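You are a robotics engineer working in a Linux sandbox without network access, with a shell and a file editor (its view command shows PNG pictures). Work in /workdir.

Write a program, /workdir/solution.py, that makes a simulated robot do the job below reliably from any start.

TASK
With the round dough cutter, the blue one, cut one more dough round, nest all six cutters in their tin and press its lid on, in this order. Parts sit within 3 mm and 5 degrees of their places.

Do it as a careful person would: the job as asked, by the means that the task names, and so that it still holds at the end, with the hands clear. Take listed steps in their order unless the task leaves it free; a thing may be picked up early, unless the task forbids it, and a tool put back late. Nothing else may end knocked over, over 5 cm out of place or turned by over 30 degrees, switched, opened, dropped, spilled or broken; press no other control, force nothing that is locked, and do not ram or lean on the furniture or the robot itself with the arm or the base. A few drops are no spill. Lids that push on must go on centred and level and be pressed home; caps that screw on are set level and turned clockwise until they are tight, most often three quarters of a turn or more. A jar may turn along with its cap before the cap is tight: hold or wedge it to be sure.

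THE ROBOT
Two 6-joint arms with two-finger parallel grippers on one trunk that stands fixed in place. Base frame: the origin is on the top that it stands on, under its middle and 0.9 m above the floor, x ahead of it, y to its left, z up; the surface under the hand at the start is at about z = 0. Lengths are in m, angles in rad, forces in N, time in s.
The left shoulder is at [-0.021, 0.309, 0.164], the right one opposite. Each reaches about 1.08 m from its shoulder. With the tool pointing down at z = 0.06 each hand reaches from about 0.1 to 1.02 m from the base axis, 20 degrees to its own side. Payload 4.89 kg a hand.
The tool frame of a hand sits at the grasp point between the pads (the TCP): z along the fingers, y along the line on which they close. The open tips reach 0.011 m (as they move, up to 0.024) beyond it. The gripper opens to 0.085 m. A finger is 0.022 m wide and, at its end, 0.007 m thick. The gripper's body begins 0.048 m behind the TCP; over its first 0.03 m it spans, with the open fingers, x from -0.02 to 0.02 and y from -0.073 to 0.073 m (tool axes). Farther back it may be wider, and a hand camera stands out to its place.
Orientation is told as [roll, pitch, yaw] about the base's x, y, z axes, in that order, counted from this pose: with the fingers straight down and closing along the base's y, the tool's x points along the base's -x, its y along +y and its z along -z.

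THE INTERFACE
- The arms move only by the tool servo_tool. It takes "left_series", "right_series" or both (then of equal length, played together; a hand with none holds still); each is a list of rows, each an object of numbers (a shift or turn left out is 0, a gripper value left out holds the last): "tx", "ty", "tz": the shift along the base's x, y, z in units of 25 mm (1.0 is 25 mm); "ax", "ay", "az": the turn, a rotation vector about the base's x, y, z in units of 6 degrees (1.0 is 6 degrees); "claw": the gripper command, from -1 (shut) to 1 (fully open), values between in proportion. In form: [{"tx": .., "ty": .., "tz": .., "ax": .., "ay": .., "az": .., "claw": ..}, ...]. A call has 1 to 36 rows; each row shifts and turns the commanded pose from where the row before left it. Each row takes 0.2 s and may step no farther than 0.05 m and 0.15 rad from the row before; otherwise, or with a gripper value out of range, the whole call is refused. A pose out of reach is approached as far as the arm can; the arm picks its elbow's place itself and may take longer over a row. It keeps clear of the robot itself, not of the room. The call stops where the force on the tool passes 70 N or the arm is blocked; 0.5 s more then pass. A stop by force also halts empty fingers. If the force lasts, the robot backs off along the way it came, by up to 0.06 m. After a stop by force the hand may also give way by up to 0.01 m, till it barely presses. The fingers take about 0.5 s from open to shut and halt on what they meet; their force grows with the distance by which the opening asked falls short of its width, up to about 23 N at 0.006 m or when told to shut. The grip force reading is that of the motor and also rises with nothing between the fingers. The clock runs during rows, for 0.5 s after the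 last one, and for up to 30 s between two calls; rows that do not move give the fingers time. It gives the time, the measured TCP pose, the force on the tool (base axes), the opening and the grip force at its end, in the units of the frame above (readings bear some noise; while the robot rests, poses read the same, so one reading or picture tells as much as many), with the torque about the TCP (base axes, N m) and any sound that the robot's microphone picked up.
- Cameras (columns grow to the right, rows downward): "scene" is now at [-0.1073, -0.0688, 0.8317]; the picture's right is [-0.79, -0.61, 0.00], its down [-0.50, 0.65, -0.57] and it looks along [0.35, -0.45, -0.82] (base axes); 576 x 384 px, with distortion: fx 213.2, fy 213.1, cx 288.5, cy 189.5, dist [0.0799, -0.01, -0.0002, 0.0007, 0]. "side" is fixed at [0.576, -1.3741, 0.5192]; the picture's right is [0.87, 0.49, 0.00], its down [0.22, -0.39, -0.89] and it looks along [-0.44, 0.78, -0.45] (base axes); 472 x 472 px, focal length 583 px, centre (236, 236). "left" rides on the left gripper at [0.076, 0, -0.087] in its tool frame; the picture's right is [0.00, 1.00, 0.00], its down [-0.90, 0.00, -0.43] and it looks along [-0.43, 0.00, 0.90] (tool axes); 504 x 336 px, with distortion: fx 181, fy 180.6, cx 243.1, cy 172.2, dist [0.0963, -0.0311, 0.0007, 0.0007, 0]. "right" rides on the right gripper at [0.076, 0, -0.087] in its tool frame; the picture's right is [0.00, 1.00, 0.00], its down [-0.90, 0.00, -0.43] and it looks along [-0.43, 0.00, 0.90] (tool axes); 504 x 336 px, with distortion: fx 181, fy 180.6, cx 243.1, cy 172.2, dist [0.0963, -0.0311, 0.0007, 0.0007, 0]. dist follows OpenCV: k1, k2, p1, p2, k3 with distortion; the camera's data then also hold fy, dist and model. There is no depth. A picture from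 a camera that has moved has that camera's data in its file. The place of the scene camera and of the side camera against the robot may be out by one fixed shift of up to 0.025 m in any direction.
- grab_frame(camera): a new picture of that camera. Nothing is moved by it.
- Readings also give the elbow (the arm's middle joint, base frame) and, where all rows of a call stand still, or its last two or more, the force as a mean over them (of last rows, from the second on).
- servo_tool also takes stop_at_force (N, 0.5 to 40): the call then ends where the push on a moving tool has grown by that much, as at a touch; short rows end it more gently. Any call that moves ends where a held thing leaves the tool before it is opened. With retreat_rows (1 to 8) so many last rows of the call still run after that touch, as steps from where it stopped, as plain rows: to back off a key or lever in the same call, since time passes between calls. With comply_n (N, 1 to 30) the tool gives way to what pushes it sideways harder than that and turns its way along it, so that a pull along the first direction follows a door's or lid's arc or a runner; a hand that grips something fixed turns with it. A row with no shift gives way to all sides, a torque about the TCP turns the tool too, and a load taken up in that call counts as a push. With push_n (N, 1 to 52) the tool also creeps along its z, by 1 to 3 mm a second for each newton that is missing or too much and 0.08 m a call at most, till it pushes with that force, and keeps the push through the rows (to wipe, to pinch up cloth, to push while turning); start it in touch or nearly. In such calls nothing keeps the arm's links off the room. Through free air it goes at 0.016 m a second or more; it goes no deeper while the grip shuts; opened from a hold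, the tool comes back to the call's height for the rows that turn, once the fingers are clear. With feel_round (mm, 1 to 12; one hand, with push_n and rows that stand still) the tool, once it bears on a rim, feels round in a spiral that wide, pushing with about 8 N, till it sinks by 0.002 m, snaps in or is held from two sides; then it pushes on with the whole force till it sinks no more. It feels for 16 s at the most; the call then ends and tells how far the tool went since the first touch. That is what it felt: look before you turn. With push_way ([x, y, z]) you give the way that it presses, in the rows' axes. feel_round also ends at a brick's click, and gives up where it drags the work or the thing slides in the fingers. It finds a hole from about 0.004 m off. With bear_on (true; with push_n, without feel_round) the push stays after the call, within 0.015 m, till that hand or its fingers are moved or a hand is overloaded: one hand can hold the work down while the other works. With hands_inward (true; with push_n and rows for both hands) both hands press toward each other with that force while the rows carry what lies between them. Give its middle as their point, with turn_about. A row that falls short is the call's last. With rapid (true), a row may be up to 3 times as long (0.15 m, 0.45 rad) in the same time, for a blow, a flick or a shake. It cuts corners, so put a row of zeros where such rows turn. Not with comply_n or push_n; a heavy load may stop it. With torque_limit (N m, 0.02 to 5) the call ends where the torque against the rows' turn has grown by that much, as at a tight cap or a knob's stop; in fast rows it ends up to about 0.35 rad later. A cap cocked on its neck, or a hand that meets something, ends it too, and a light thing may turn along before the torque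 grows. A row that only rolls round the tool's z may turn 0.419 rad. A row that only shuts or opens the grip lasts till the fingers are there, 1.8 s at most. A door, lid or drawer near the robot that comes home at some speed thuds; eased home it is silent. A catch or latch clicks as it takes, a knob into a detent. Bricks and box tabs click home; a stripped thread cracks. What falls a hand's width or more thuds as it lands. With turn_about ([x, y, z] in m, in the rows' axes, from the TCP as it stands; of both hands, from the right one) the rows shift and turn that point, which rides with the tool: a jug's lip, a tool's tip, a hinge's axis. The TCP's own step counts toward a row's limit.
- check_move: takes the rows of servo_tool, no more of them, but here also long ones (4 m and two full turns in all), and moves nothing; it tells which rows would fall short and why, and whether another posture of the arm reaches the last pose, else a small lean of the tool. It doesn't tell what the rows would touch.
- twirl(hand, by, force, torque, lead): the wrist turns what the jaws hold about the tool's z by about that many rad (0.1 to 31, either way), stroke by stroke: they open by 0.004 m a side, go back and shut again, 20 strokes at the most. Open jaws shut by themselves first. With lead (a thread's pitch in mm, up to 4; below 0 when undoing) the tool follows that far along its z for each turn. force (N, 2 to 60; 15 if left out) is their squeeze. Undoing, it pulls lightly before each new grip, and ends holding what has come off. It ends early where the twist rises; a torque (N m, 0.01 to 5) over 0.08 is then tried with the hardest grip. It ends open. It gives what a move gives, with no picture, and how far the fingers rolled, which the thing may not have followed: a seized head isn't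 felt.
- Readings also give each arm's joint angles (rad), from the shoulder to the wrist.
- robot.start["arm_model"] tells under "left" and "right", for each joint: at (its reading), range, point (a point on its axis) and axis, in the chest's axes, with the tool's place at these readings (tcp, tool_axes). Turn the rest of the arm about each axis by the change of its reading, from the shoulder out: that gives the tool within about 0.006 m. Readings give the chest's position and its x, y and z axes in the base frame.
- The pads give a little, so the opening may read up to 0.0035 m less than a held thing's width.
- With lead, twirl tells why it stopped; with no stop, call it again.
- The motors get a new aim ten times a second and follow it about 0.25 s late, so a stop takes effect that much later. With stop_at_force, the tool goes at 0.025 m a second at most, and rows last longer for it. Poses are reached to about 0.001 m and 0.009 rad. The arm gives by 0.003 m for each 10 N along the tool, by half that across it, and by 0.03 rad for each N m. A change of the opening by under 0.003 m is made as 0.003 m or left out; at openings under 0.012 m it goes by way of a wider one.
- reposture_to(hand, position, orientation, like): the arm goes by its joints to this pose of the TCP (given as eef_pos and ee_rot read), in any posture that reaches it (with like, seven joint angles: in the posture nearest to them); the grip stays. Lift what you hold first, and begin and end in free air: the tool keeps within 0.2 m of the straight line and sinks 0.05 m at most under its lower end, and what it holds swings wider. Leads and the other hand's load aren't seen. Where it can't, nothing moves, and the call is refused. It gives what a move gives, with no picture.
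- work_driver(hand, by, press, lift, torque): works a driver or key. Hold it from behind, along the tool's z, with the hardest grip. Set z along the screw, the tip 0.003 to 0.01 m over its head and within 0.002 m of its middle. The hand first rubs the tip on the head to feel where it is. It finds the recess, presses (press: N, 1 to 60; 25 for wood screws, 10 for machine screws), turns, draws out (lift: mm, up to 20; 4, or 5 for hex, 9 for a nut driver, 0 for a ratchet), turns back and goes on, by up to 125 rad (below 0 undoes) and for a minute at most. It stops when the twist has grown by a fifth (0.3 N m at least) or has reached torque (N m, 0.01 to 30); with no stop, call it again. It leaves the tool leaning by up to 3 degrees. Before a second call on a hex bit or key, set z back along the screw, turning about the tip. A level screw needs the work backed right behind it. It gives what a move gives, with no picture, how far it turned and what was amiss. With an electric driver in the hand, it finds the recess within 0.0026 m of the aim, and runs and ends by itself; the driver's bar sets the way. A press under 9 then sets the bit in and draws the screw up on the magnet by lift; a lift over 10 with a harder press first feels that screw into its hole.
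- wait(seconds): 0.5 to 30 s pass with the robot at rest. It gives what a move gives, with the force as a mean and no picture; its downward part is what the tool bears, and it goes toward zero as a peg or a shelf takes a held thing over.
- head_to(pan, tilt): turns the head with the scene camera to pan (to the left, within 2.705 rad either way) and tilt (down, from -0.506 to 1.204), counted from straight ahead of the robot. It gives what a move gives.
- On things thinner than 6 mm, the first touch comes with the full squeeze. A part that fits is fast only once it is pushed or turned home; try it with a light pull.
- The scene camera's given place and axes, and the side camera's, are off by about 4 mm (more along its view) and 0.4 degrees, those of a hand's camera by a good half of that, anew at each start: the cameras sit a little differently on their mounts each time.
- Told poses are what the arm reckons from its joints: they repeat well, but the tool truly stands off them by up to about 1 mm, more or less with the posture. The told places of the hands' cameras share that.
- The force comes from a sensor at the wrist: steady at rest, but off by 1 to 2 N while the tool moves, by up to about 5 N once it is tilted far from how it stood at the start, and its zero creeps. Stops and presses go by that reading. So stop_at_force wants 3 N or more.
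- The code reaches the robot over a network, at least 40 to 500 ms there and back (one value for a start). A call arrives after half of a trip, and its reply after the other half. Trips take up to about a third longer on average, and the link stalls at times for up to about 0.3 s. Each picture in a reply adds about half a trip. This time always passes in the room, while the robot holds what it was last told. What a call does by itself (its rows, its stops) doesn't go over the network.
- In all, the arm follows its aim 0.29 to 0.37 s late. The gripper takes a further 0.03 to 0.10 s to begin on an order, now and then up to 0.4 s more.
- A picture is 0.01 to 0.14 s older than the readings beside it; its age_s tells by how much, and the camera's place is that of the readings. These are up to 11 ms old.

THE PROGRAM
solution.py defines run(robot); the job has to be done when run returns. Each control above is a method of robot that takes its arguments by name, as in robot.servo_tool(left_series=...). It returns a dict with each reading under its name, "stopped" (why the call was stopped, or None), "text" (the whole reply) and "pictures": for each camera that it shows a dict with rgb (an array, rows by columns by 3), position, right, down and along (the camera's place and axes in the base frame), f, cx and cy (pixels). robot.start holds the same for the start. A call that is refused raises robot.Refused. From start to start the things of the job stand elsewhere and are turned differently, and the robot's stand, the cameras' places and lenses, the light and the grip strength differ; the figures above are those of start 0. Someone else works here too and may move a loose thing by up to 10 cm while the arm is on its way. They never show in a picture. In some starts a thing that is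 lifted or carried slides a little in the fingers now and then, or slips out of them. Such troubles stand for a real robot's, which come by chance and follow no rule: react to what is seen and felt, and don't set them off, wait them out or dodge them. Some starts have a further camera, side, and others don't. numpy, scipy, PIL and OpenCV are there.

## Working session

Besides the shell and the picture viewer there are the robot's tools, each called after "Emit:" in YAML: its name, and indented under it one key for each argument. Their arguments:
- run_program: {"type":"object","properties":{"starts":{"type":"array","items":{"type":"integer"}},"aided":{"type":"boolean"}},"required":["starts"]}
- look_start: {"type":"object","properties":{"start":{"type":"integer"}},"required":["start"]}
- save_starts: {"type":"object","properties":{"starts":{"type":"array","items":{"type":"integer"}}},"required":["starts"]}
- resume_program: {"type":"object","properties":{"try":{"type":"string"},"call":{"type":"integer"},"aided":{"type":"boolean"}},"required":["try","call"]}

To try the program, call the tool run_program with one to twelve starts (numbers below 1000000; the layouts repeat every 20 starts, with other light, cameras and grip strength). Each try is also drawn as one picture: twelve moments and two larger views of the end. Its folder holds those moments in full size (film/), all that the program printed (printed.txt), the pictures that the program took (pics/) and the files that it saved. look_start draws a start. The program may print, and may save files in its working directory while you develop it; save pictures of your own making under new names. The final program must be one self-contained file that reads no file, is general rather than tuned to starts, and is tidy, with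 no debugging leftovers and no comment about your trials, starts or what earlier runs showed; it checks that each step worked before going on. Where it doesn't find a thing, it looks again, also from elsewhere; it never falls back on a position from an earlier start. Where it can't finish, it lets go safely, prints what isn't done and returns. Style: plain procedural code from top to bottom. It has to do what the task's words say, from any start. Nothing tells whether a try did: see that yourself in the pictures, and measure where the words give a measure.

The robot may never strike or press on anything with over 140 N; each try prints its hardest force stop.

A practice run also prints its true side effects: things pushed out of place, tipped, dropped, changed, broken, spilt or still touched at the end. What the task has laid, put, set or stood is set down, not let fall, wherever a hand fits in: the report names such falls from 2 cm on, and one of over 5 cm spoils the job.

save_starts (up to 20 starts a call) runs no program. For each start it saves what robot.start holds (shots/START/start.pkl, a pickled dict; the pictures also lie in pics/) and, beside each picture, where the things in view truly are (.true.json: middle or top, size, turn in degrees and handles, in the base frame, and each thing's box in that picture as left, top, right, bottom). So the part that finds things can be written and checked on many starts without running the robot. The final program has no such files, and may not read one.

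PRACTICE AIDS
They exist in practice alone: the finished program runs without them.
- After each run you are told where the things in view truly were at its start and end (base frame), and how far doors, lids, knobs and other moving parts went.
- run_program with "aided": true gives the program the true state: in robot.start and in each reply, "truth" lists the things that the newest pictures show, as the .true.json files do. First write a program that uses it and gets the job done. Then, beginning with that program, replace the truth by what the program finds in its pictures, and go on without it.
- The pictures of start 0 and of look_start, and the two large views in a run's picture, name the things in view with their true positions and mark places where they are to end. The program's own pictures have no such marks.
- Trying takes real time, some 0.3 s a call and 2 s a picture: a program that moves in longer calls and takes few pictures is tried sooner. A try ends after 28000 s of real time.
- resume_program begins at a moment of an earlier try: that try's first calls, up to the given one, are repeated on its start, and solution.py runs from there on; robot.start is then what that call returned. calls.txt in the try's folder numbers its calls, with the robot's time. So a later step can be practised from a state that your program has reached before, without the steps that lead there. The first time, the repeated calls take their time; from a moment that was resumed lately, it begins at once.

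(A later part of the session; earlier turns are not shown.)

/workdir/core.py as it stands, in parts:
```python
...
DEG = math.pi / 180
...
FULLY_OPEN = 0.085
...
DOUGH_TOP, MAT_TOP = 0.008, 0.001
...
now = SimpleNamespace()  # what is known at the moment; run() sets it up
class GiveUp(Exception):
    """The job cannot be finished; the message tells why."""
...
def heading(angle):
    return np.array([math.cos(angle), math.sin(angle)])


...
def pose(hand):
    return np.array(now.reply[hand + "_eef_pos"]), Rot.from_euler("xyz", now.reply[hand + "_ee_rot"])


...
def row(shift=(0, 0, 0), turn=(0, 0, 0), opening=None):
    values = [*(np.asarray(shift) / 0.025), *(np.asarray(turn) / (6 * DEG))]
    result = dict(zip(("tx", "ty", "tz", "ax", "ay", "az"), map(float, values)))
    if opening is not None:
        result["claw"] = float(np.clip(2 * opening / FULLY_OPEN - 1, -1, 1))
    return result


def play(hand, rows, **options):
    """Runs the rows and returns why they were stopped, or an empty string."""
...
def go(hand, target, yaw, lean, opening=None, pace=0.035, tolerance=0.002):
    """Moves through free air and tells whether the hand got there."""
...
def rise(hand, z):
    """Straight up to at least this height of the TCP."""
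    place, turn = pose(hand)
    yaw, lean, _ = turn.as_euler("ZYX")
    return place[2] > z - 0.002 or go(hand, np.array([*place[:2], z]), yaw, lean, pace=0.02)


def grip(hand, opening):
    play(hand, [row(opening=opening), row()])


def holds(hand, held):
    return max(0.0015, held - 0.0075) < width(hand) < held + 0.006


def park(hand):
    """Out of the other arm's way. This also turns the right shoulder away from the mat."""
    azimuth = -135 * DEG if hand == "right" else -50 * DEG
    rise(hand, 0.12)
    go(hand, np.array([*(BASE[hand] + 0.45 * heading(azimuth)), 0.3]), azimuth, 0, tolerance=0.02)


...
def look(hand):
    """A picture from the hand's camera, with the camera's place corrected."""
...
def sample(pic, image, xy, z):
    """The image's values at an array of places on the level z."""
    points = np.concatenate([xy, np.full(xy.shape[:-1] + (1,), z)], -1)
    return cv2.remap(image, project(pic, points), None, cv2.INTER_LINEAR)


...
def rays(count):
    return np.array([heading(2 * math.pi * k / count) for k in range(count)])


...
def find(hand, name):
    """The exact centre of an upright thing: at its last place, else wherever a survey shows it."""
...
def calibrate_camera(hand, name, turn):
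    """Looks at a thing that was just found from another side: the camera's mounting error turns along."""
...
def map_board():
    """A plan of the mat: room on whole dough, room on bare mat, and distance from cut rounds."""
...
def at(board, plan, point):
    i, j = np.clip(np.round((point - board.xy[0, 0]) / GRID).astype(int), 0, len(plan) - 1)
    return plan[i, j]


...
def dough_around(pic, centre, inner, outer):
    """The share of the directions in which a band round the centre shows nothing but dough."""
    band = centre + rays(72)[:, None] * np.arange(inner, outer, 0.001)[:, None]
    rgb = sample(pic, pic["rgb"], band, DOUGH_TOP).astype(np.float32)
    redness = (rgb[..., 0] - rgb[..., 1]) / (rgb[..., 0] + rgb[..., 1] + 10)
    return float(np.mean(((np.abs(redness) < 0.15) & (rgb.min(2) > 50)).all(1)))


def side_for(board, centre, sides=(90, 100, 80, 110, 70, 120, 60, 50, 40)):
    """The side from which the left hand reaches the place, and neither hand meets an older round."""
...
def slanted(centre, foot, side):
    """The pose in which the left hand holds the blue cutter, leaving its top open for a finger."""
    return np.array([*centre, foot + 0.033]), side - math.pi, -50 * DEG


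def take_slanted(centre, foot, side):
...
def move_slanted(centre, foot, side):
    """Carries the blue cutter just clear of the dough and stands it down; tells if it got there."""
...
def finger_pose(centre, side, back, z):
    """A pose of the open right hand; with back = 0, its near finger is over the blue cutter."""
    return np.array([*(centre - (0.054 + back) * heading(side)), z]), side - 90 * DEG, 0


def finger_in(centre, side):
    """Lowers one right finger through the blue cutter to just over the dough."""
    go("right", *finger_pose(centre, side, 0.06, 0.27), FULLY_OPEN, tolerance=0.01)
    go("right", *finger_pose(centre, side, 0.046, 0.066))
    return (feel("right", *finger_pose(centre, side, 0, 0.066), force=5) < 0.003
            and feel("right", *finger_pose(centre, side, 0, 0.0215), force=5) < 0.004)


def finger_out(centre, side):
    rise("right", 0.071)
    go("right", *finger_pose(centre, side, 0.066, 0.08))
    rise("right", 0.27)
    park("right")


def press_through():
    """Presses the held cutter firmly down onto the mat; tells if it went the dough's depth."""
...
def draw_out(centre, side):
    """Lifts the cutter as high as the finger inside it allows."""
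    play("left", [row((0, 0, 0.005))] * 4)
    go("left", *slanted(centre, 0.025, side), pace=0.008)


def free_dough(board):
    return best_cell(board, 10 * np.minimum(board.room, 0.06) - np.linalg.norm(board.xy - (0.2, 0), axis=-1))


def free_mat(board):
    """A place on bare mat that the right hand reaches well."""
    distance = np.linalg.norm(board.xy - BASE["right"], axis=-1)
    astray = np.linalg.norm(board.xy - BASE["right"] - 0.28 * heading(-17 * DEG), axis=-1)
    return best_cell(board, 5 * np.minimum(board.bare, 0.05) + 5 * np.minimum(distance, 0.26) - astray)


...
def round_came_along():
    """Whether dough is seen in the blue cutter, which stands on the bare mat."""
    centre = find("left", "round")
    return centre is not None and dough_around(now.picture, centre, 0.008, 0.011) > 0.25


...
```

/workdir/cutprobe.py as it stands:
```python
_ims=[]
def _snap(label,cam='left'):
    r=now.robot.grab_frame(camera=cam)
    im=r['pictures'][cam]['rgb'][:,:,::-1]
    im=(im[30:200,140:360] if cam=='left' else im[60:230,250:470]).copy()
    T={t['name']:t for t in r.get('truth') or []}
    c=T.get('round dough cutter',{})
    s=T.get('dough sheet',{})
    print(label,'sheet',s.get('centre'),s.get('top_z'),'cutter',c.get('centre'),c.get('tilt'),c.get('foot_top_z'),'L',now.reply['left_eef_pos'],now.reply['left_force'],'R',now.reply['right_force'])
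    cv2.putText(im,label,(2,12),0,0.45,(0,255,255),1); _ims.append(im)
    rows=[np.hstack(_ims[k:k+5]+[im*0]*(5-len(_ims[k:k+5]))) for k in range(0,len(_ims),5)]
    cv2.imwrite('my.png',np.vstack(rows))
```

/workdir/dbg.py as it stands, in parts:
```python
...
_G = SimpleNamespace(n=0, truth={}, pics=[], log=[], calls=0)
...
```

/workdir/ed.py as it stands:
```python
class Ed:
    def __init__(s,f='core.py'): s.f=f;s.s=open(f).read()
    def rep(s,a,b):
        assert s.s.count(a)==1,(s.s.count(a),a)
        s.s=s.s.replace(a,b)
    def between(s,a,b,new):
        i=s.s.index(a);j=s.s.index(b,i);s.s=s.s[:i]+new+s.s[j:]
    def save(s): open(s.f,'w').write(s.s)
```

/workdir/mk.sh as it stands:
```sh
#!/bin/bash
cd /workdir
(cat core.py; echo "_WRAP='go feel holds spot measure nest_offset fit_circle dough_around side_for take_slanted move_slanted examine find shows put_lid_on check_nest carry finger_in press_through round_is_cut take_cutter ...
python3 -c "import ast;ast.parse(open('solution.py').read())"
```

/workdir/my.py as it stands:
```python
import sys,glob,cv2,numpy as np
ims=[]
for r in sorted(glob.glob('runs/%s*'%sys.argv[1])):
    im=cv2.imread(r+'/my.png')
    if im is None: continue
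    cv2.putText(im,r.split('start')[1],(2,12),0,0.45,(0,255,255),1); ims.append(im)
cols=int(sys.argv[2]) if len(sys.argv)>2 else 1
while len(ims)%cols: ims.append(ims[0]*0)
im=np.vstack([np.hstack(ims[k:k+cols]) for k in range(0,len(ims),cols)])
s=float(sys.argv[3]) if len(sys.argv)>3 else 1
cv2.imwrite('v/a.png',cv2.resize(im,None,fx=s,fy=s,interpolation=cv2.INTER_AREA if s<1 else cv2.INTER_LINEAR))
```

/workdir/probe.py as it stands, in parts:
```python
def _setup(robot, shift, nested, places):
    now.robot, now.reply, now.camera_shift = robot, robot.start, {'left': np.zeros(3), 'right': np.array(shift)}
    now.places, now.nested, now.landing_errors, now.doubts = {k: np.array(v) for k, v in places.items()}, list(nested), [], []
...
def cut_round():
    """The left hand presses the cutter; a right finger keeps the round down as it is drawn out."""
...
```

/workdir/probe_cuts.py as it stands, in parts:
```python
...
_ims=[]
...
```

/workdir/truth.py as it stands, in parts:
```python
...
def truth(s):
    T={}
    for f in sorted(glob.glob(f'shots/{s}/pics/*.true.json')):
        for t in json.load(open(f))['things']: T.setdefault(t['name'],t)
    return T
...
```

View /workdir/v/a.png

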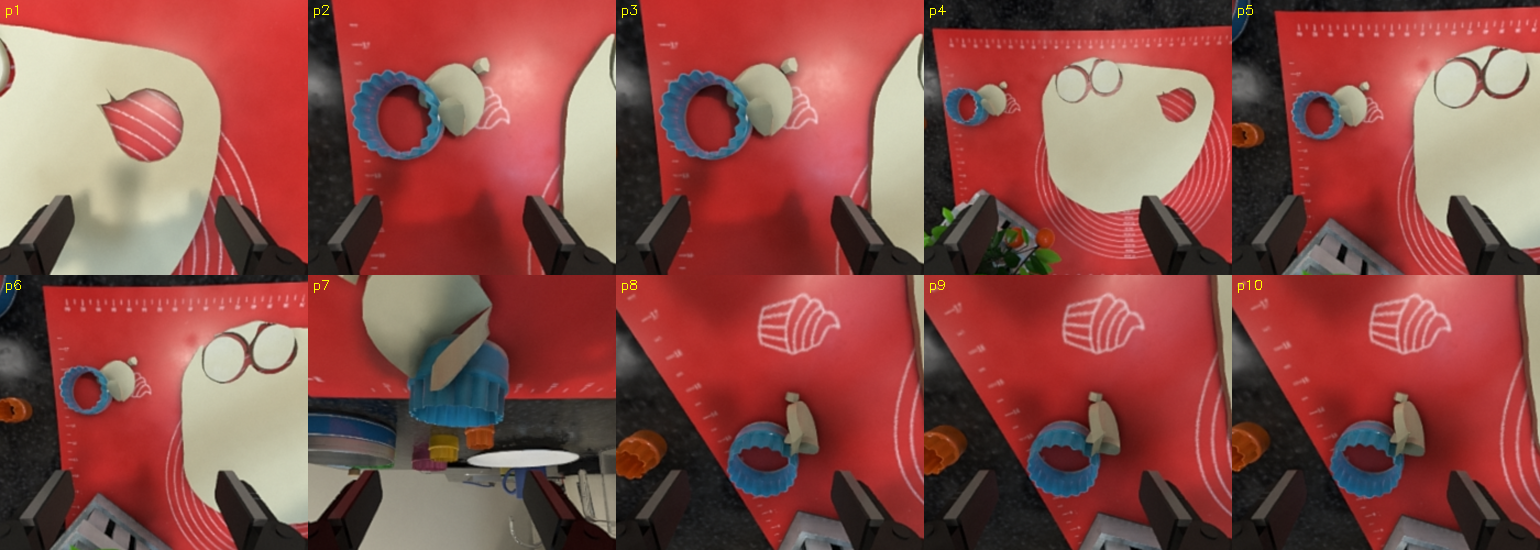

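```bash
cd /workdir && sed -n '1,3p;108,113p' runs/050_start302/calls.txt; cat setup_probe.py cutprobe.py > probe.py; cat >> probe.py <<'E'
def _probe(robot):
    _setup(robot,(0,0,0),[],{})
    c,side=np.array([0.3227,-0.0742]),math.pi/2
    def chk(): print(dough_around(look('left'),c+0.01*heading(side),0.002,0.011))
    go("left", *slanted(c, 0.025, side), pace=0.008); _snap('up'); chk()
    for k in range(2):
        go("left", *slanted(c, DOUGH_TOP+0.002, side), pace=0.008); _snap('down')
        press_through(); _snap('pressed')
        draw_out(c,side); _snap('up'); chk()
    finger_out(c,side); _snap('out')
    rise('left',0.08); _snap('high')
_run=_probe
E
./mk.sh probe.py
```

```text
1 4.9 s servo_tool
2 6.4 s servo_tool
3 9.0 s servo_tool
108 210.3 s servo_tool
109 212.6 s servo_tool
110 215.6 s servo_tool
111 218.5 s servo_tool
112 220.4 s servo_tool
113 221.8 s servo_tool
```

Emit:
resume_program:
  try: "040_start302"
  call: 66
  aided: true

```text
start 302: the program ran to its end; ended at 173 s after 29 calls; force stops 0; side effects: cutter is still touched; picture: runs/051_start302/film.png
truly, at the start (base frame, m): round dough cutter middle [0.217, -0.413, 0.018], turned -105.0 degrees; dough sheet middle [0.389, -0.166, 0.004]; cutter tin middle [0.183, -0.588, 0.022], turned -92.0 degrees; giant dough cutter middle [0.012, -0.66, 0.017], turned 120.0 degrees; wide dough cutter middle [0.162, -0.715, 0.017], turned -90.0 degrees; large dough cutter middle [0.269, -0.775, 0.017], turned -21.0 degrees; small dough cutter middle [0.307, -0.64, 0.017], turned -106.0 degrees; tiny dough cutter middle [0.352, -0.55, 0.017], turned 74.0 degrees; cutter tin lid middle [0.056, -0.883, 0.019], turned -126.0 degrees; kitchen scale tare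 button middle [0.234, -1.025, 0.019], slid to -0.0 (shut 0.0, open 0.002); silicone baking mat middle [0.45, -0.15, 0.0], its own corners [[0.199, 0.2, 0.0], [0.198, -0.5, 0.0], [0.701, -0.5, 0.0], [0.702, 0.2, 0.0]], 99% lying open; kitchen scale middle [0.32, -0.97, 0.009], turned -90.0 degrees; artificial mandarin plant middle [0.568, -0.418, 0.119], turned -40.0 degrees; dough round middle [0.274, -0.204, 0.006]; mug middle [0.51, -0.885, 0.048], turned -150.0 degrees; dough round middle [0.284, -0.264, 0.005]
truly, at the end (base frame, m): round dough cutter middle [0.323, -0.073, 0.066], turned -79.0 degrees; dough sheet middle [0.389, -0.166, 0.005]; cutter tin middle [0.183, -0.588, 0.022], turned -92.0 degrees; giant dough cutter middle [0.012, -0.66, 0.017], turned 120.0 degrees; wide dough cutter middle [0.162, -0.715, 0.017], turned -90.0 degrees; large dough cutter middle [0.269, -0.775, 0.017], turned -21.0 degrees; small dough cutter middle [0.307, -0.64, 0.017], turned -106.0 degrees; tiny dough cutter middle [0.352, -0.55, 0.017], turned 74.0 degrees; cutter tin lid middle [0.056, -0.883, 0.019], turned -126.0 degrees; dough round middle [0.273, -0.204, 0.006]; silicone baking mat middle [0.449, -0.151, 0.0], its own corners [[0.198, 0.192, 0.0], [0.198, -0.5, 0.0], [0.701, -0.5, 0.0], [0.698, 0.199, 0.0]], 99% lying open; dough scrap middle [0.253, -0.245, 0.004]; dough round middle [0.284, -0.264, 0.005]; rolling pin middle [0.43, 0.29, 0.028], turned 2.0 degrees; artificial mandarin plant middle [0.568, -0.418, 0.119], turned -40.0 degrees
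truly, parts that move: kitchen scale tare button slides from 0 (shut) to 2 (open) mm: -0 at the start, -0 to -0 on the way, -0 at the end
up sheet [0.389, -0.166, 0.005] 0.043 cutter [0.323, -0.073, 0.043] 2 [0.025, 0.062] L [0.3233, -0.0746, 0.0583] [-0.2, -2.3, -2.3] R [-0.3, 0.4, 0.7]
0.16666666666666666
down sheet [0.389, -0.166, 0.005] 0.031 cutter [0.323, -0.073, 0.028] 2 [0.01, 0.046] L [0.3223, -0.0737, 0.0429] [-0.1, -1.7, -0.9] R [-0.2, 0.5, 0.1]
pressed sheet [0.389, -0.166, 0.005] 0.033 cutter [0.322, -0.072, 0.019] 4 [-0.001, 0.039] L [0.3216, -0.0733, 0.0339] [-4.2, 0.6, 18.9] R [0.0, 0.1, 1.0]
up sheet [0.389, -0.166, 0.005] 0.04 cutter [0.323, -0.073, 0.044] 3 [0.024, 0.063] L [0.3225, -0.0743, 0.0585] [0.0, -1.6, -1.7] R [-0.3, 0.3, 0.4]
0.8472222222222222
down sheet [0.389, -0.166, 0.005] 0.026 cutter [0.323, -0.073, 0.028] 3 [0.009, 0.048] L [0.3225, -0.074, 0.043] [0.2, -1.3, -0.6] R [-0.2, 0.4, 0.3]
pressed sheet [0.389, -0.166, 0.005] 0.017 cutter [0.322, -0.072, 0.019] 3 [-0.001, 0.038] L [0.3216, -0.0739, 0.0333] [-5.3, -1.4, 19.9] R [-0.1, 0.1, 1.0]
up sheet [0.389, -0.166, 0.005] 0.032 cutter [0.323, -0.073, 0.044] 3 [0.025, 0.063] L [0.3233, -0.0745, 0.0584] [0.0, -1.7, -1.4] R [-0.3, 0.3, 0.4]
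1.0
out sheet [0.389, -0.166, 0.005] 0.033 cutter [0.323, -0.073, 0.044] 3 [0.025, 0.063] L [0.3233, -0.0745, 0.0584] [0.1, -1.5, -1.5] R [0.3, 0.2, 0.1]
high sheet [0.389, -0.166, 0.005] 0.027 cutter [0.323, -0.073, 0.066] 3 [0.047, 0.085] L [0.3235, -0.0741, 0.0804] [0.0, -1.3, -1.8] R [0.4, 0.3, 0.1]
```

```bash
cd /workdir && python3 my.py 051 1 1.3
```

```text
(no output)
```

View /workdir/v/a.png

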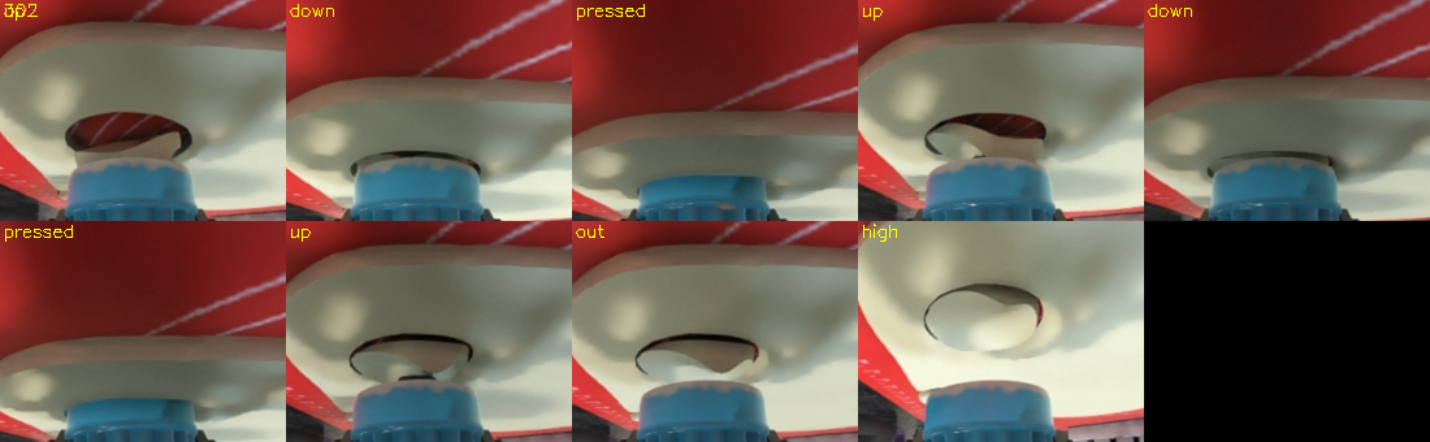

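```bash
cd /workdir && python3 - <<'E'
from ed import Ed
e=Ed()
e.between('def draw_out(centre, side):','def free_dough','''def stamp(centre, side):
    """Presses the cutter and draws it up past the finger, until the round is seen to stay behind."""
    through = False
    for _ in range(4):
        go("left", *slanted(centre, DOUGH_TOP, side), pace=0.008)
        through = press_through() or through
        play("left", [row((0, 0, 0.005))] * 4)
        go("left", *slanted(centre, 0.025, side), pace=0.008)
        if not holds("left", 0.060) or dough_around(look("left"), centre + 0.01 * heading(side), 0.002, 0.011) > 0.97:
            break
    return through


''')
e.between('def round_came_along():','# ---------------------------------------------------------------- nesting','''def cut_round():
    """The left hand presses the cutter; a right finger keeps the round down as it is drawn out."""
    park("right")
    board, cut_at, through = map_board(), None, False
    for _ in range(10):
        centre = find("left", "round")
        if centre is None:
            break
        pic = now.picture
        in_groove = cut_at is not None and np.linalg.norm(centre - cut_at) < 0.008
        on_dough = not in_groove and dough_around(pic, centre, 0.004, 0.016) > 0.5
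        on_whole_dough = at(board, board.room, centre) > 0.042 or (
            dough_around(pic, centre, 0.0372, 0.039) > 0.95 and dough_around(pic, centre, 0.002, 0.02) > 0.95)
        if cut_at is None and on_whole_dough and calibrate_camera("left", "round", -90 * DEG):
            centre = now.places["round"]
        side = side_for(board, centre)
        if not take_slanted(centre, DOUGH_TOP if on_dough else MAT_TOP, side):
            continue
        if cut_at is None and not on_whole_dough:
            move_slanted(free_dough(board), DOUGH_TOP, side_for(board, free_dough(board)))
            continue
        if cut_at is None or in_groove:
            ready = finger_in(centre, side) and holds("left", 0.060)
            if ready:
                cut_at, through = centre, stamp(centre, side) or through
            finger_out(centre, side)
            if not ready:
                grip("left", FULLY_OPEN)
                continue
        if not move_slanted(free_mat(board), MAT_TOP, side_for(board, free_mat(board))):
            continue
        seen = round_is_cut(cut_at)
        if seen or through:
            if not seen:
                now.doubts.append("the cutter went through the dough, but the round was not seen lying there")
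            park("left")
            return
        board, cut_at = map_board(), None
    raise GiveUp("the blue cutter could not be found, pressed through the dough or put down again")


''')
e.save()
E
cat > cutlog.py <<'E'
_ric=round_is_cut; _pt=press_through; _st=stamp; _out=[]; _ims=[]
def press_through():
    z0=pose('left')[0][2]; c=_G.truth.get('round dough cutter'); ok=_pt()
    _out.append('d%.1f F%d'%((z0-pose('left')[0][2])*1e3,now.reply['left_force'][2])); return ok
def stamp(c,side):
    ok=_st(c,side); k=_G.truth['round dough cutter']; pic=now.picture
    band=c+0.01*heading(side)+rays(24)[:,None]*np.arange(0.002,0.011,0.002)[:,None]
    rgb=sample(pic,pic['rgb'],band,DOUGH_TOP).astype(float); red=(rgb[...,0]-rgb[...,1])/(rgb[...,0]+rgb[...,1]+10)
    _out.append('off%s top%d t%d min%d red%.2f'%(((np.array(k['centre'][:2])-c)*1e3).round().astype(int).tolist(),_G.truth['dough sheet']['top_z']*1e3,k['tilt'],rgb.min(),np.abs(red).max()))
    _ims.append(pic['rgb'][50:160,190:300,::-1].copy()); return ok
def round_is_cut(c):
    ok=_ric(c); _ims.append(now.picture['rgb'][75:185,195:305,::-1].copy())
    s=_G.truth['dough sheet']; _out.append('%s %s;'%(s['centre'][:2],ok)); return ok
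E
cat setup_probe.py cutlog.py > probe.py; cat >> probe.py <<'E'
def _probe(robot):
    _setup(robot,(0,0,0),[],{})
    try:
        cut_round()
        keep=free_mat
        for k in range(2):
            last=now.places['round'].copy(); globals()['free_mat']=lambda b:last
            cut_round()
    finally:
        print(' '.join(_out)); cv2.imwrite('my.png',np.hstack((_ims+[_ims[0]*0]*6)[:6]))
_run=_probe
E
cp probe.py probe_cuts.py; ./mk.sh probe.py
```

```text
(no output)
```

Emit:
run_program:
  starts: [303,306,308,142,145,140,315,318]
  aided: true

```text
start 303: the program ran to its end; ended at 316 s after 173 calls; force stops 0; side effects: none; picture: runs/052_start303/film.png
truly, at the start (base frame, m): round dough cutter middle [0.302, -0.232, 0.025], turned -83.0 degrees; dough sheet middle [0.389, -0.266, 0.004]; cutter tin middle [0.191, -0.674, 0.022], turned -88.0 degrees; giant dough cutter middle [0.018, -0.818, 0.017], turned -157.0 degrees; wide dough cutter middle [0.162, -0.815, 0.017], turned -90.0 degrees; large dough cutter middle [0.272, -0.88, 0.017], turned -21.0 degrees; small dough cutter middle [0.306, -0.767, 0.017], turned -170.0 degrees; tiny dough cutter middle [0.326, -0.686, 0.017], turned -166.0 degrees; cutter tin lid middle [0.039, -1.018, 0.019], turned 4.0 degrees; serving plate middle [0.45, -0.83, 0.01], turned -90.0 degrees; mug middle [0.51, -0.985, 0.048], turned -150.0 degrees; kitchen scale middle [0.32, -1.07, 0.009], turned -90.0 degrees; silicone baking mat middle [0.45, -0.25, 0.0], its own corners [[0.199, 0.1, 0.0], [0.198, -0.6, 0.0], [0.701, -0.6, 0.0], [0.702, 0.1, 0.0]], 99% lying open; kitchen scale tare button middle [0.234, -1.125, 0.019], slid to -0.0 (shut 0.0, open 0.002); measuring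 jug middle [0.64, -0.815, 0.073], turned -120.0 degrees; oil dish middle [0.79, 0.04, 0.023], turned -90.0 degrees
truly, at the end (base frame, m): round dough cutter middle [0.328, -0.505, 0.018], turned -111.0 degrees; dough sheet middle [0.394, -0.265, 0.005]; cutter tin middle [0.191, -0.674, 0.022], turned -88.0 degrees; giant dough cutter middle [0.018, -0.818, 0.017], turned -157.0 degrees; wide dough cutter middle [0.162, -0.815, 0.017], turned -90.0 degrees; large dough cutter middle [0.272, -0.88, 0.017], turned -21.0 degrees; small dough cutter middle [0.306, -0.767, 0.017], turned -170.0 degrees; tiny dough cutter middle [0.326, -0.686, 0.017], turned -166.0 degrees; cutter tin lid middle [0.039, -1.018, 0.019], turned 4.0 degrees; rolling pin middle [0.43, 0.19, 0.028], turned 2.0 degrees
truly, parts that move: kitchen scale tare button slides from 0 (shut) to 2 (open) mm: -0 at the start, -0 to -0 on the way, -0 at the end
d7.1 F21 off[0, -1] top9 t2 min73 red0.09 [0.389, -0.266] True; d7.6 F22 off[0, -1] top11 t2 min58 red0.11 [0.393, -0.264] True; d8.4 F21 off[0, -2] top10 t2 min69 red0.09 [0.394, -0.265] True;

start 306: the program ran to its end; ended at 312 s after 207 calls; force stops 0; side effects: none; picture: runs/052_start306/film.png
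truly, at the start (base frame, m): round dough cutter middle [0.305, -0.232, 0.025], turned -86.0 degrees; dough sheet middle [0.389, -0.266, 0.004]; cutter tin middle [0.182, -0.681, 0.022], turned -85.0 degrees; giant dough cutter middle [0.0, -0.649, 0.017], turned 166.0 degrees; wide dough cutter middle [0.162, -0.815, 0.017], turned -90.0 degrees; large dough cutter middle [0.27, -0.883, 0.017], turned -53.0 degrees; small dough cutter middle [0.289, -0.752, 0.017], turned -69.0 degrees; tiny dough cutter middle [0.346, -0.671, 0.017], turned -31.0 degrees; cutter tin lid middle [0.076, -0.951, 0.019], turned 98.0 degrees; silicone baking mat middle [0.45, -0.25, 0.0], its own corners [[0.199, 0.1, 0.0], [0.198, -0.6, 0.0], [0.701, -0.6, 0.0], [0.702, 0.1, 0.0]], 99% lying open; serving plate middle [0.45, -0.83, 0.01], turned -90.0 degrees; mug middle [0.51, -0.985, 0.048], turned -150.0 degrees; kitchen scale middle [0.32, -1.07, 0.009], turned -90.0 degrees; rolling pin middle [0.43, 0.19, 0.028], turned 2.0 degrees; kitchen scale tare button middle [0.234, -1.125, 0.019], slid to -0.0 (shut 0.0, open 0.002); measuring jug middle [0.64, -0.815, 0.073], turned -120.0 degrees
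truly, at the end (base frame, m): round dough cutter middle [0.331, -0.505, 0.018], turned -55.0 degrees; dough sheet middle [0.389, -0.266, 0.005]; cutter tin middle [0.182, -0.681, 0.022], turned -85.0 degrees; giant dough cutter middle [0.0, -0.649, 0.017], turned 166.0 degrees; wide dough cutter middle [0.162, -0.815, 0.017], turned -90.0 degrees; large dough cutter middle [0.27, -0.883, 0.017], turned -53.0 degrees; small dough cutter middle [0.289, -0.752, 0.017], turned -69.0 degrees; tiny dough cutter middle [0.346, -0.671, 0.017], turned -31.0 degrees; cutter tin lid middle [0.076, -0.951, 0.019], turned 98.0 degrees; rolling pin middle [0.43, 0.19, 0.028], turned 2.0 degrees
truly, parts that move: kitchen scale tare button slides from 0 (shut) to 2 (open) mm: -0 at the start, -0 to -0 on the way, -0 at the end
d7.7 F21 off[0, 1] top9 t1 min96 red0.07 [0.389, -0.266] True; d7.7 F21 off[0, 0] top10 t2 min78 red0.08 [0.389, -0.266] True; d8.0 F20 off[-1, -1] top9 t1 min75 red0.06 [0.389, -0.266] True;

start 308: the program ran to its end; ended at 340 s after 178 calls; force stops 0; side effects: none; picture: runs/052_start308/film.png
truly, at the start (base frame, m): round dough cutter middle [0.302, -0.232, 0.025], turned -83.0 degrees; dough sheet middle [0.389, -0.266, 0.004]; cutter tin middle [0.188, -0.675, 0.022], turned -90.0 degrees; giant dough cutter middle [-0.005, -0.731, 0.017], turned -75.0 degrees; wide dough cutter middle [0.16, -0.811, 0.017], turned -83.0 degrees; large dough cutter middle [0.222, -0.923, 0.017], turned -174.0 degrees; small dough cutter middle [0.291, -0.709, 0.017], turned -91.0 degrees; tiny dough cutter middle [0.355, -0.642, 0.017], turned 70.0 degrees; cutter tin lid middle [0.093, -1.064, 0.019], turned -14.0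 degrees; serving plate middle [0.45, -0.83, 0.01], turned -90.0 degrees; mug middle [0.51, -0.985, 0.048], turned -150.0 degrees; kitchen scale middle [0.32, -1.07, 0.009], turned -90.0 degrees; rolling pin middle [0.43, 0.19, 0.028], turned 2.0 degrees; oil dish middle [0.79, 0.04, 0.023], turned -90.0 degrees; measuring jug middle [0.64, -0.815, 0.073], turned -120.0 degrees; silicone baking mat middle [0.45, -0.25, 0.0], its own corners [[0.199, 0.1, 0.0], [0.199, -0.6, 0.0], [0.702, -0.6, 0.0], [0.702, 0.1, 0.0]], 99% lying open
truly, at the end (base frame, m): round dough cutter middle [0.328, -0.504, 0.018], turned -49.0 degrees; dough sheet middle [0.389, -0.265, 0.005]; cutter tin middle [0.188, -0.675, 0.022], turned -90.0 degrees; giant dough cutter middle [-0.005, -0.731, 0.017], turned -75.0 degrees; wide dough cutter middle [0.16, -0.811, 0.017], turned -83.0 degrees; large dough cutter middle [0.222, -0.923, 0.017], turned -174.0 degrees; small dough cutter middle [0.291, -0.709, 0.017], turned -91.0 degrees; tiny dough cutter middle [0.355, -0.642, 0.017], turned 70.0 degrees; cutter tin lid middle [0.093, -1.064, 0.019], turned -14.0 degrees; rolling pin middle [0.43, 0.19, 0.028], turned 2.0 degrees
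d9.3 F19 off[0, -1] top9 t2 min109 red0.03 [0.389, -0.266] True; d11.9 F16 off[0, -1] top9 t2 min95 red0.03 [0.389, -0.266] True; d10.3 F18 off[-2, -2] top9 t1 min80 red0.03 [0.389, -0.265] True;

start 142: the program ran to its end; ended at 369 s after 203 calls; force stops 0; side effects: none; picture: runs/052_start142/film.png
truly, at the start (base frame, m): round dough cutter middle [0.217, -0.413, 0.018], turned -105.0 degrees; dough sheet middle [0.389, -0.166, 0.004]; cutter tin middle [0.183, -0.588, 0.022], turned -92.0 degrees; giant dough cutter middle [0.012, -0.66, 0.017], turned 120.0 degrees; wide dough cutter middle [0.162, -0.715, 0.017], turned -90.0 degrees; large dough cutter middle [0.269, -0.775, 0.017], turned -21.0 degrees; small dough cutter middle [0.307, -0.64, 0.017], turned -106.0 degrees; tiny dough cutter middle [0.352, -0.55, 0.017], turned 74.0 degrees; cutter tin lid middle [0.056, -0.883, 0.019], turned -126.0 degrees; kitchen scale tare button middle [0.234, -1.025, 0.019], slid to -0.0 (shut 0.0, open 0.002); kitchen scale middle [0.32, -0.97, 0.009], turned -90.0 degrees; silicone baking mat middle [0.45, -0.15, 0.0], its own corners [[0.199, 0.2, 0.0], [0.198, -0.5, 0.0], [0.701, -0.5, 0.0], [0.702, 0.2, 0.0]], 99% lying open; dough round middle [0.274, -0.204, 0.006]; mug middle [0.51, -0.885, 0.048], turned -150.0 degrees; dough round middle [0.284, -0.264, 0.005]; dough scrap middle [0.252, -0.245, 0.004]
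truly, at the end (base frame, m): round dough cutter middle [0.334, -0.45, 0.018], turned -66.0 degrees; dough sheet middle [0.399, -0.161, 0.005]; cutter tin middle [0.183, -0.588, 0.022], turned -92.0 degrees; giant dough cutter middle [0.012, -0.66, 0.017], turned 120.0 degrees; wide dough cutter middle [0.162, -0.715, 0.017], turned -90.0 degrees; large dough cutter middle [0.269, -0.775, 0.017], turned -21.0 degrees; small dough cutter middle [0.307, -0.64, 0.017], turned -106.0 degrees; tiny dough cutter middle [0.352, -0.55, 0.017], turned 74.0 degrees; cutter tin lid middle [0.056, -0.883, 0.019], turned -126.0 degrees; rolling pin middle [0.43, 0.29, 0.028], turned 2.0 degrees; silicone baking mat middle [0.456, -0.148, 0.0], its own corners [[0.212, 0.195, 0.0], [0.198, -0.489, 0.0], [0.701, -0.5, 0.0], [0.701, 0.2, 0.0]], 99% lying open; dough round middle [0.283, -0.196, 0.006]; dough scrap middle [0.261, -0.236, 0.004]; dough round middle [0.291, -0.256, 0.005]
truly, parts that move: kitchen scale tare button slides from 0 (shut) to 2 (open) mm: -0 at the start, -0 to -0 on the way, -0 at the end
d7.3 F21 off[0, -2] top9 t1 min107 red0.09 [0.389, -0.166] True; d8.1 F21 off[1, 0] top9 t2 min83 red0.09 [0.388, -0.165] True; d7.9 F20 off[0, -1] top12 t4 min95 red0.06 [0.399, -0.161] True;

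start 145: the program ran to its end; ended at 371 s after 183 calls; force stops 0; side effects: none; picture: runs/052_start145/film.png
truly, at the start (base frame, m): round dough cutter middle [0.309, -0.228, 0.025], turned -88.0 degrees; dough sheet middle [0.389, -0.266, 0.004]; cutter tin middle [0.188, -0.675, 0.022], turned -90.0 degrees; giant dough cutter middle [0.023, -0.631, 0.017], turned 42.0 degrees; wide dough cutter middle [0.162, -0.815, 0.017], turned -90.0 degrees; large dough cutter middle [0.281, -0.879, 0.017], turned -28.0 degrees; small dough cutter middle [0.296, -0.767, 0.017], turned -60.0 degrees; tiny dough cutter middle [0.307, -0.691, 0.017], turned -80.0 degrees; cutter tin lid middle [0.079, -0.982, 0.019], turned 176.0 degrees; serving plate middle [0.45, -0.83, 0.01], turned -90.0 degrees; mug middle [0.51, -0.985, 0.048], turned -150.0 degrees; kitchen scale middle [0.32, -1.07, 0.009], turned -90.0 degrees; silicone baking mat middle [0.45, -0.25, 0.0], its own corners [[0.199, 0.1, 0.0], [0.199, -0.6, 0.0], [0.702, -0.6, 0.0], [0.702, 0.1, 0.0]], 99% lying open; measuring jug middle [0.64, -0.815, 0.073], turned -120.0 degrees; kitchen scale tare button middle [0.234, -1.125, 0.019], slid to -0.0 (shut 0.0, open 0.002); kettle lid middle [0.715, -1.017, 0.215], turned to -0.0 degrees (shut 0.0, open 82.0)
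truly, at the end (base frame, m): round dough cutter middle [0.329, -0.503, 0.018], turned -57.0 degrees; dough sheet middle [0.389, -0.265, 0.005]; cutter tin middle [0.188, -0.675, 0.022], turned -90.0 degrees; giant dough cutter middle [0.023, -0.631, 0.017], turned 42.0 degrees; wide dough cutter middle [0.162, -0.815, 0.017], turned -90.0 degrees; large dough cutter middle [0.281, -0.879, 0.017], turned -28.0 degrees; small dough cutter middle [0.296, -0.767, 0.017], turned -60.0 degrees; tiny dough cutter middle [0.307, -0.691, 0.017], turned -80.0 degrees; cutter tin lid middle [0.079, -0.982, 0.019], turned 176.0 degrees; rolling pin middle [0.43, 0.19, 0.028], turned 2.0 degrees
truly, parts that move: kitchen scale tare button slides from 0 (shut) to 2 (open) mm: -0 at the start, -0 to -0 on the way, -0 at the end; kettle lid turns from 0 (shut) to 82 (open) degrees: -0 at the start, -0 to -0 on the way, -0 at the end
d12.8 F18 off[0, 1] top9 t1 min124 red0.04 [0.389, -0.265] True; d8.4 F20 off[0, 1] top9 t4 min102 red0.10 [0.389, -0.265] True; d8.2 F19 off[-1, 0] top9 t2 min92 red0.06 [0.389, -0.265] True;

start 140: the program ran to its end; ended at 414 s after 233 calls; force stops 0; side effects: none; picture: runs/052_start140/film.png
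truly, at the start (base frame, m): round dough cutter middle [0.302, -0.232, 0.025], turned -83.0 degrees; dough sheet middle [0.389, -0.266, 0.004]; cutter tin middle [0.181, -0.687, 0.022], turned -93.0 degrees; giant dough cutter middle [0.03, -0.761, 0.017], turned 172.0 degrees; wide dough cutter middle [0.162, -0.815, 0.017], turned -90.0 degrees; large dough cutter middle [0.213, -0.921, 0.017], turned 175.0 degrees; small dough cutter middle [0.324, -0.638, 0.017], turned -102.0 degrees; tiny dough cutter middle [0.306, -0.715, 0.017], turned -78.0 degrees; cutter tin lid middle [0.059, -0.973, 0.019], turned 19.0 degrees; serving plate middle [0.45, -0.83, 0.01], turned -90.0 degrees; mug middle [0.51, -0.985, 0.048], turned -150.0 degrees; kitchen scale middle [0.32, -1.07, 0.009], turned -90.0 degrees; rolling pin middle [0.43, 0.19, 0.028], turned 2.0 degrees; silicone baking mat middle [0.45, -0.25, 0.0], its own corners [[0.199, 0.1, 0.0], [0.198, -0.6, 0.0], [0.701, -0.6, 0.0], [0.702, 0.1, 0.0]], 99% lying open; kitchen scale tare button middle [0.234, -1.125, 0.019], slid to -0.0 (shut 0.0, open 0.002); measuring jug middle [0.64, -0.815, 0.073], turned -120.0 degrees
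truly, at the end (base frame, m): round dough cutter middle [0.33, -0.503, 0.018], turned -108.0 degrees; dough sheet middle [0.392, -0.265, 0.005]; cutter tin middle [0.181, -0.687, 0.022], turned -93.0 degrees; giant dough cutter middle [0.03, -0.761, 0.017], turned 172.0 degrees; wide dough cutter middle [0.162, -0.815, 0.017], turned -90.0 degrees; large dough cutter middle [0.213, -0.921, 0.017], turned 175.0 degrees; small dough cutter middle [0.324, -0.638, 0.017], turned -102.0 degrees; tiny dough cutter middle [0.306, -0.715, 0.017], turned -78.0 degrees; cutter tin lid middle [0.059, -0.973, 0.019], turned 19.0 degrees; rolling pin middle [0.43, 0.19, 0.028], turned 2.0 degrees
truly, parts that move: kitchen scale tare button slides from 0 (shut) to 2 (open) mm: -0 at the start, -0 to -0 on the way, -0 at the end
d11.3 F21 off[0, 0] top10 t0 min131 red0.07 [0.392, -0.265] True; d11.6 F21 off[1, 0] top9 t1 min124 red0.08 [0.392, -0.265] True; d11.0 F20 off[0, -2] top9 t1 min110 red0.07 [0.392, -0.265] True;

start 315: the program ran to its end; ended at 342 s after 196 calls; force stops 0; side effects: none; picture: runs/052_start315/film.png
truly, at the start (base frame, m): round dough cutter middle [0.281, -0.374, 0.018], turned -163.0 degrees; dough sheet middle [0.389, -0.166, 0.004]; cutter tin middle [0.192, -0.582, 0.022], turned -87.0 degrees; giant dough cutter middle [0.004, -0.654, 0.017], turned -160.0 degrees; wide dough cutter middle [0.167, -0.718, 0.017], turned -97.0 degrees; large dough cutter middle [0.289, -0.777, 0.017], turned 88.0 degrees; small dough cutter middle [0.306, -0.595, 0.017], turned -5.0 degrees; tiny dough cutter middle [0.365, -0.578, 0.017], turned -169.0 degrees; cutter tin lid middle [0.045, -0.893, 0.019], turned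 133.0 degrees; kitchen scale tare button middle [0.234, -1.025, 0.019], slid to -0.0 (shut 0.0, open 0.002); kitchen scale middle [0.32, -0.97, 0.009], turned -90.0 degrees; silicone baking mat middle [0.45, -0.15, 0.0], its own corners [[0.199, 0.2, 0.0], [0.198, -0.5, 0.0], [0.701, -0.5, 0.0], [0.702, 0.2, 0.0]], 99% lying open; dough round middle [0.274, -0.204, 0.006]; dough scrap middle [0.252, -0.245, 0.004]; dough round middle [0.284, -0.264, 0.005]; mug middle [0.51, -0.885, 0.048], turned -150.0 degrees
truly, at the end (base frame, m): round dough cutter middle [0.33, -0.449, 0.018], turned 173.0 degrees; dough sheet middle [0.386, -0.166, 0.005]; cutter tin middle [0.192, -0.582, 0.022], turned -87.0 degrees; giant dough cutter middle [0.004, -0.654, 0.017], turned -160.0 degrees; wide dough cutter middle [0.167, -0.718, 0.017], turned -97.0 degrees; large dough cutter middle [0.289, -0.777, 0.017], turned 88.0 degrees; small dough cutter middle [0.306, -0.595, 0.017], turned -5.0 degrees; tiny dough cutter middle [0.365, -0.578, 0.017], turned -169.0 degrees; cutter tin lid middle [0.045, -0.893, 0.019], turned 133.0 degrees; rolling pin middle [0.43, 0.29, 0.028], turned 2.0 degrees; silicone baking mat middle [0.448, -0.15, 0.0], its own corners [[0.197, 0.199, 0.0], [0.198, -0.501, 0.0], [0.702, -0.498, 0.0], [0.699, 0.197, 0.0]], 99% lying open; dough round middle [0.272, -0.204, 0.006]; dough scrap middle [0.252, -0.246, 0.004]
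truly, parts that move: kitchen scale tare button slides from 0 (shut) to 2 (open) mm: -0 at the start, -0 to -0 on the way, -0 at the end
d8.1 F23 off[1, 0] top9 t0 min98 red0.10 [0.389, -0.166] True; d8.4 F19 off[0, 1] top10 t1 min69 red0.12 [0.389, -0.166] True; d7.9 F21 off[0, 0] top9 t2 min103 red0.08 [0.386, -0.166] True;

start 318: the program ran to its end; ended at 359 s after 200 calls; force stops 0; side effects: none; picture: runs/052_start318/film.png
truly, at the start (base frame, m): round dough cutter middle [0.216, -0.239, 0.018], turned 2.0 degrees; dough sheet middle [0.389, -0.266, 0.004]; cutter tin middle [0.188, -0.675, 0.022], turned -90.0 degrees; giant dough cutter middle [0.001, -0.66, 0.017], turned -75.0 degrees; wide dough cutter middle [0.162, -0.815, 0.017], turned -90.0 degrees; large dough cutter middle [0.275, -0.886, 0.017], turned -32.0 degrees; small dough cutter middle [0.256, -0.769, 0.017], turned -63.0 degrees; tiny dough cutter middle [0.336, -0.642, 0.017], turned 127.0 degrees; cutter tin lid middle [0.022, -0.93, 0.019], turned -102.0 degrees; serving plate middle [0.45, -0.83, 0.01], turned -90.0 degrees; mug middle [0.51, -0.985, 0.048], turned -150.0 degrees; kitchen scale middle [0.32, -1.07, 0.009], turned -90.0 degrees; kitchen scale tare button middle [0.234, -1.125, 0.019], slid to -0.0 (shut 0.0, open 0.002); measuring jug middle [0.64, -0.815, 0.073], turned -120.0 degrees; kettle switch middle [0.606, -1.032, 0.038], turned to -0.0 degrees (shut 0.0, open 14.0); kettle lid middle [0.715, -1.017, 0.215], turned to -0.0 degrees (shut 0.0, open 82.0)
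truly, at the end (base frame, m): round dough cutter middle [0.33, -0.515, 0.026], turned -6.0 degrees; dough sheet middle [0.389, -0.274, 0.005]; cutter tin middle [0.188, -0.675, 0.022], turned -90.0 degrees; giant dough cutter middle [0.001, -0.66, 0.017], turned -75.0 degrees; wide dough cutter middle [0.162, -0.815, 0.017], turned -90.0 degrees; large dough cutter middle [0.275, -0.886, 0.017], turned -32.0 degrees; small dough cutter middle [0.256, -0.769, 0.017], turned -63.0 degrees; tiny dough cutter middle [0.336, -0.642, 0.017], turned 127.0 degrees; cutter tin lid middle [0.022, -0.93, 0.019], turned -102.0 degrees; rolling pin middle [0.43, 0.19, 0.028], turned 2.0 degrees
truly, parts that move: kitchen scale tare button slides from 0 (shut) to 2 (open) mm: -0 at the start, -0 to -0 on the way, -0 at the end; kettle switch turns from 0 (shut) to 14 (open) degrees: -0 at the start, -0 to -0 on the way, -0 at the end; kettle lid turns from 0 (shut) to 82 (open) degrees: -0 at the start, -0 to -0 on the way, -0 at the end
d9.2 F20 off[0, 0] top9 t6 min89 red0.09 [0.389, -0.266] True; d13.7 F17 off[0, 0] top11 t1 min150 red0.05 [0.39, -0.266] True; d14.1 F18 off[0, 0] top50 t2 min52 red0.10 [0.389, -0.274] False;
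```

```bash
cd /workdir && python3 my.py 052 2 1.1
```

```text
(no output)
```

View /workdir/v/a.png

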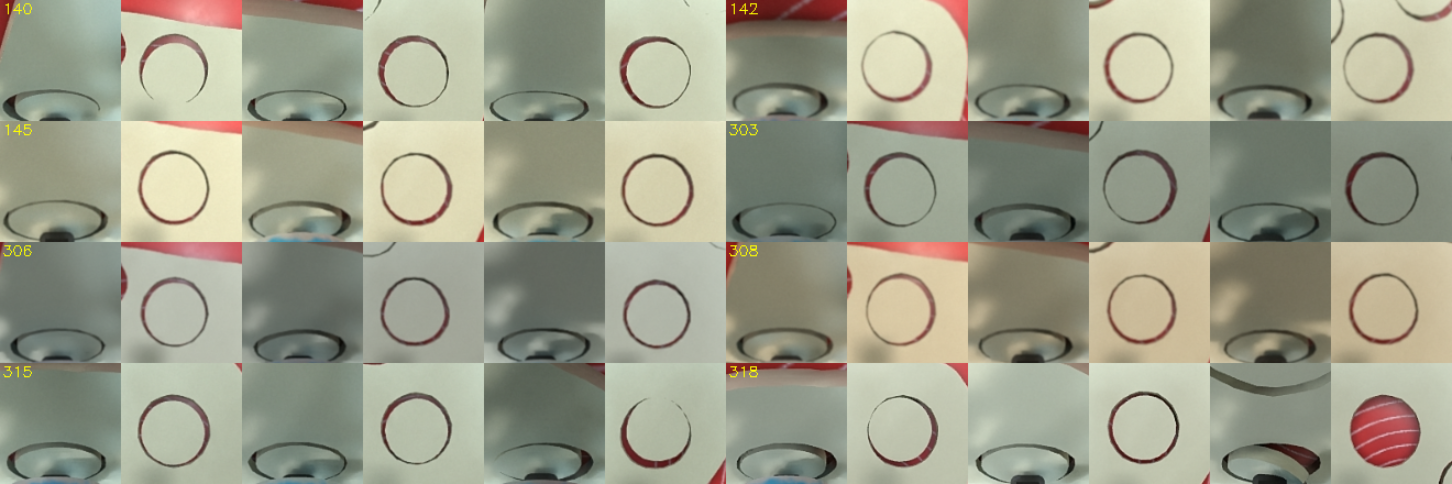

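```bash
cd /workdir && grep "finger_in\|press_through\|holds\|dough_around" runs/052_start318/log.txt | tail -9; cat setup_probe.py cutprobe.py > probe.py; cat >> probe.py <<'E'
def _chk(c,side):
    pic=look('left'); band=c+np.array([heading(side+a*DEG) for a in range(-90,91,10)])[:,None]*np.arange(0.006,0.0205,0.002)[:,None]
    rgb=sample(pic,pic['rgb'],band,DOUGH_TOP).astype(float); red=(rgb[...,0]-rgb[...,1])/(rgb[...,0]+rgb[...,1]+10)
    print('red share %.2f'%np.mean(red>0.25))
def _probe(robot):
    _setup(robot,(0,0,0),[],{})
    p,R=pose('right'); side=R.as_euler('ZYX')[0]+math.pi/2; c=p[:2]+0.054*heading(side)
    _snap('up'); _chk(c,side)
    for z in (0.019,0.018):
        go("left", *slanted(c, DOUGH_TOP-0.004, side), pace=0.008); _snap('down')
        go('right',*finger_pose(c,side,0,z),pace=0.002,tolerance=0.01); _snap('finger')
        go("left", *slanted(c, 0.022, side), pace=0.008); _snap('up'); _chk(c,side)
        go('right',*finger_pose(c,side,0,0.0215),tolerance=0.01)
    finger_out(c,side); _snap('out')
    rise('left',0.08); _snap('high')
_run=_probe
E
./mk.sh probe.py
```

```text
[281 c164 p34] dough_around [0.3646, -0.2752] 0.0040 0.0160 -> 1.0000 
[303 c177 p39] holds left 0.0600 -> True w 0.0601
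[318 c181 p39] finger_in [0.3648, -0.2752] 1.0472 -> True 
[318 c181 p39] holds left 0.0600 -> True w 0.0601
[323 c184 p39] press_through -> True 
[326 c186 p39] holds left 0.0600 -> True w 0.0601
[326 c187 p40] dough_around [0.3698, -0.2666] 0.0020 0.0110 -> 1.0000 
[340 c192 p40] holds left 0.0600 -> True w 0.0601
[343 c193 p40] holds left 0.0600 -> True w 0.0601
```

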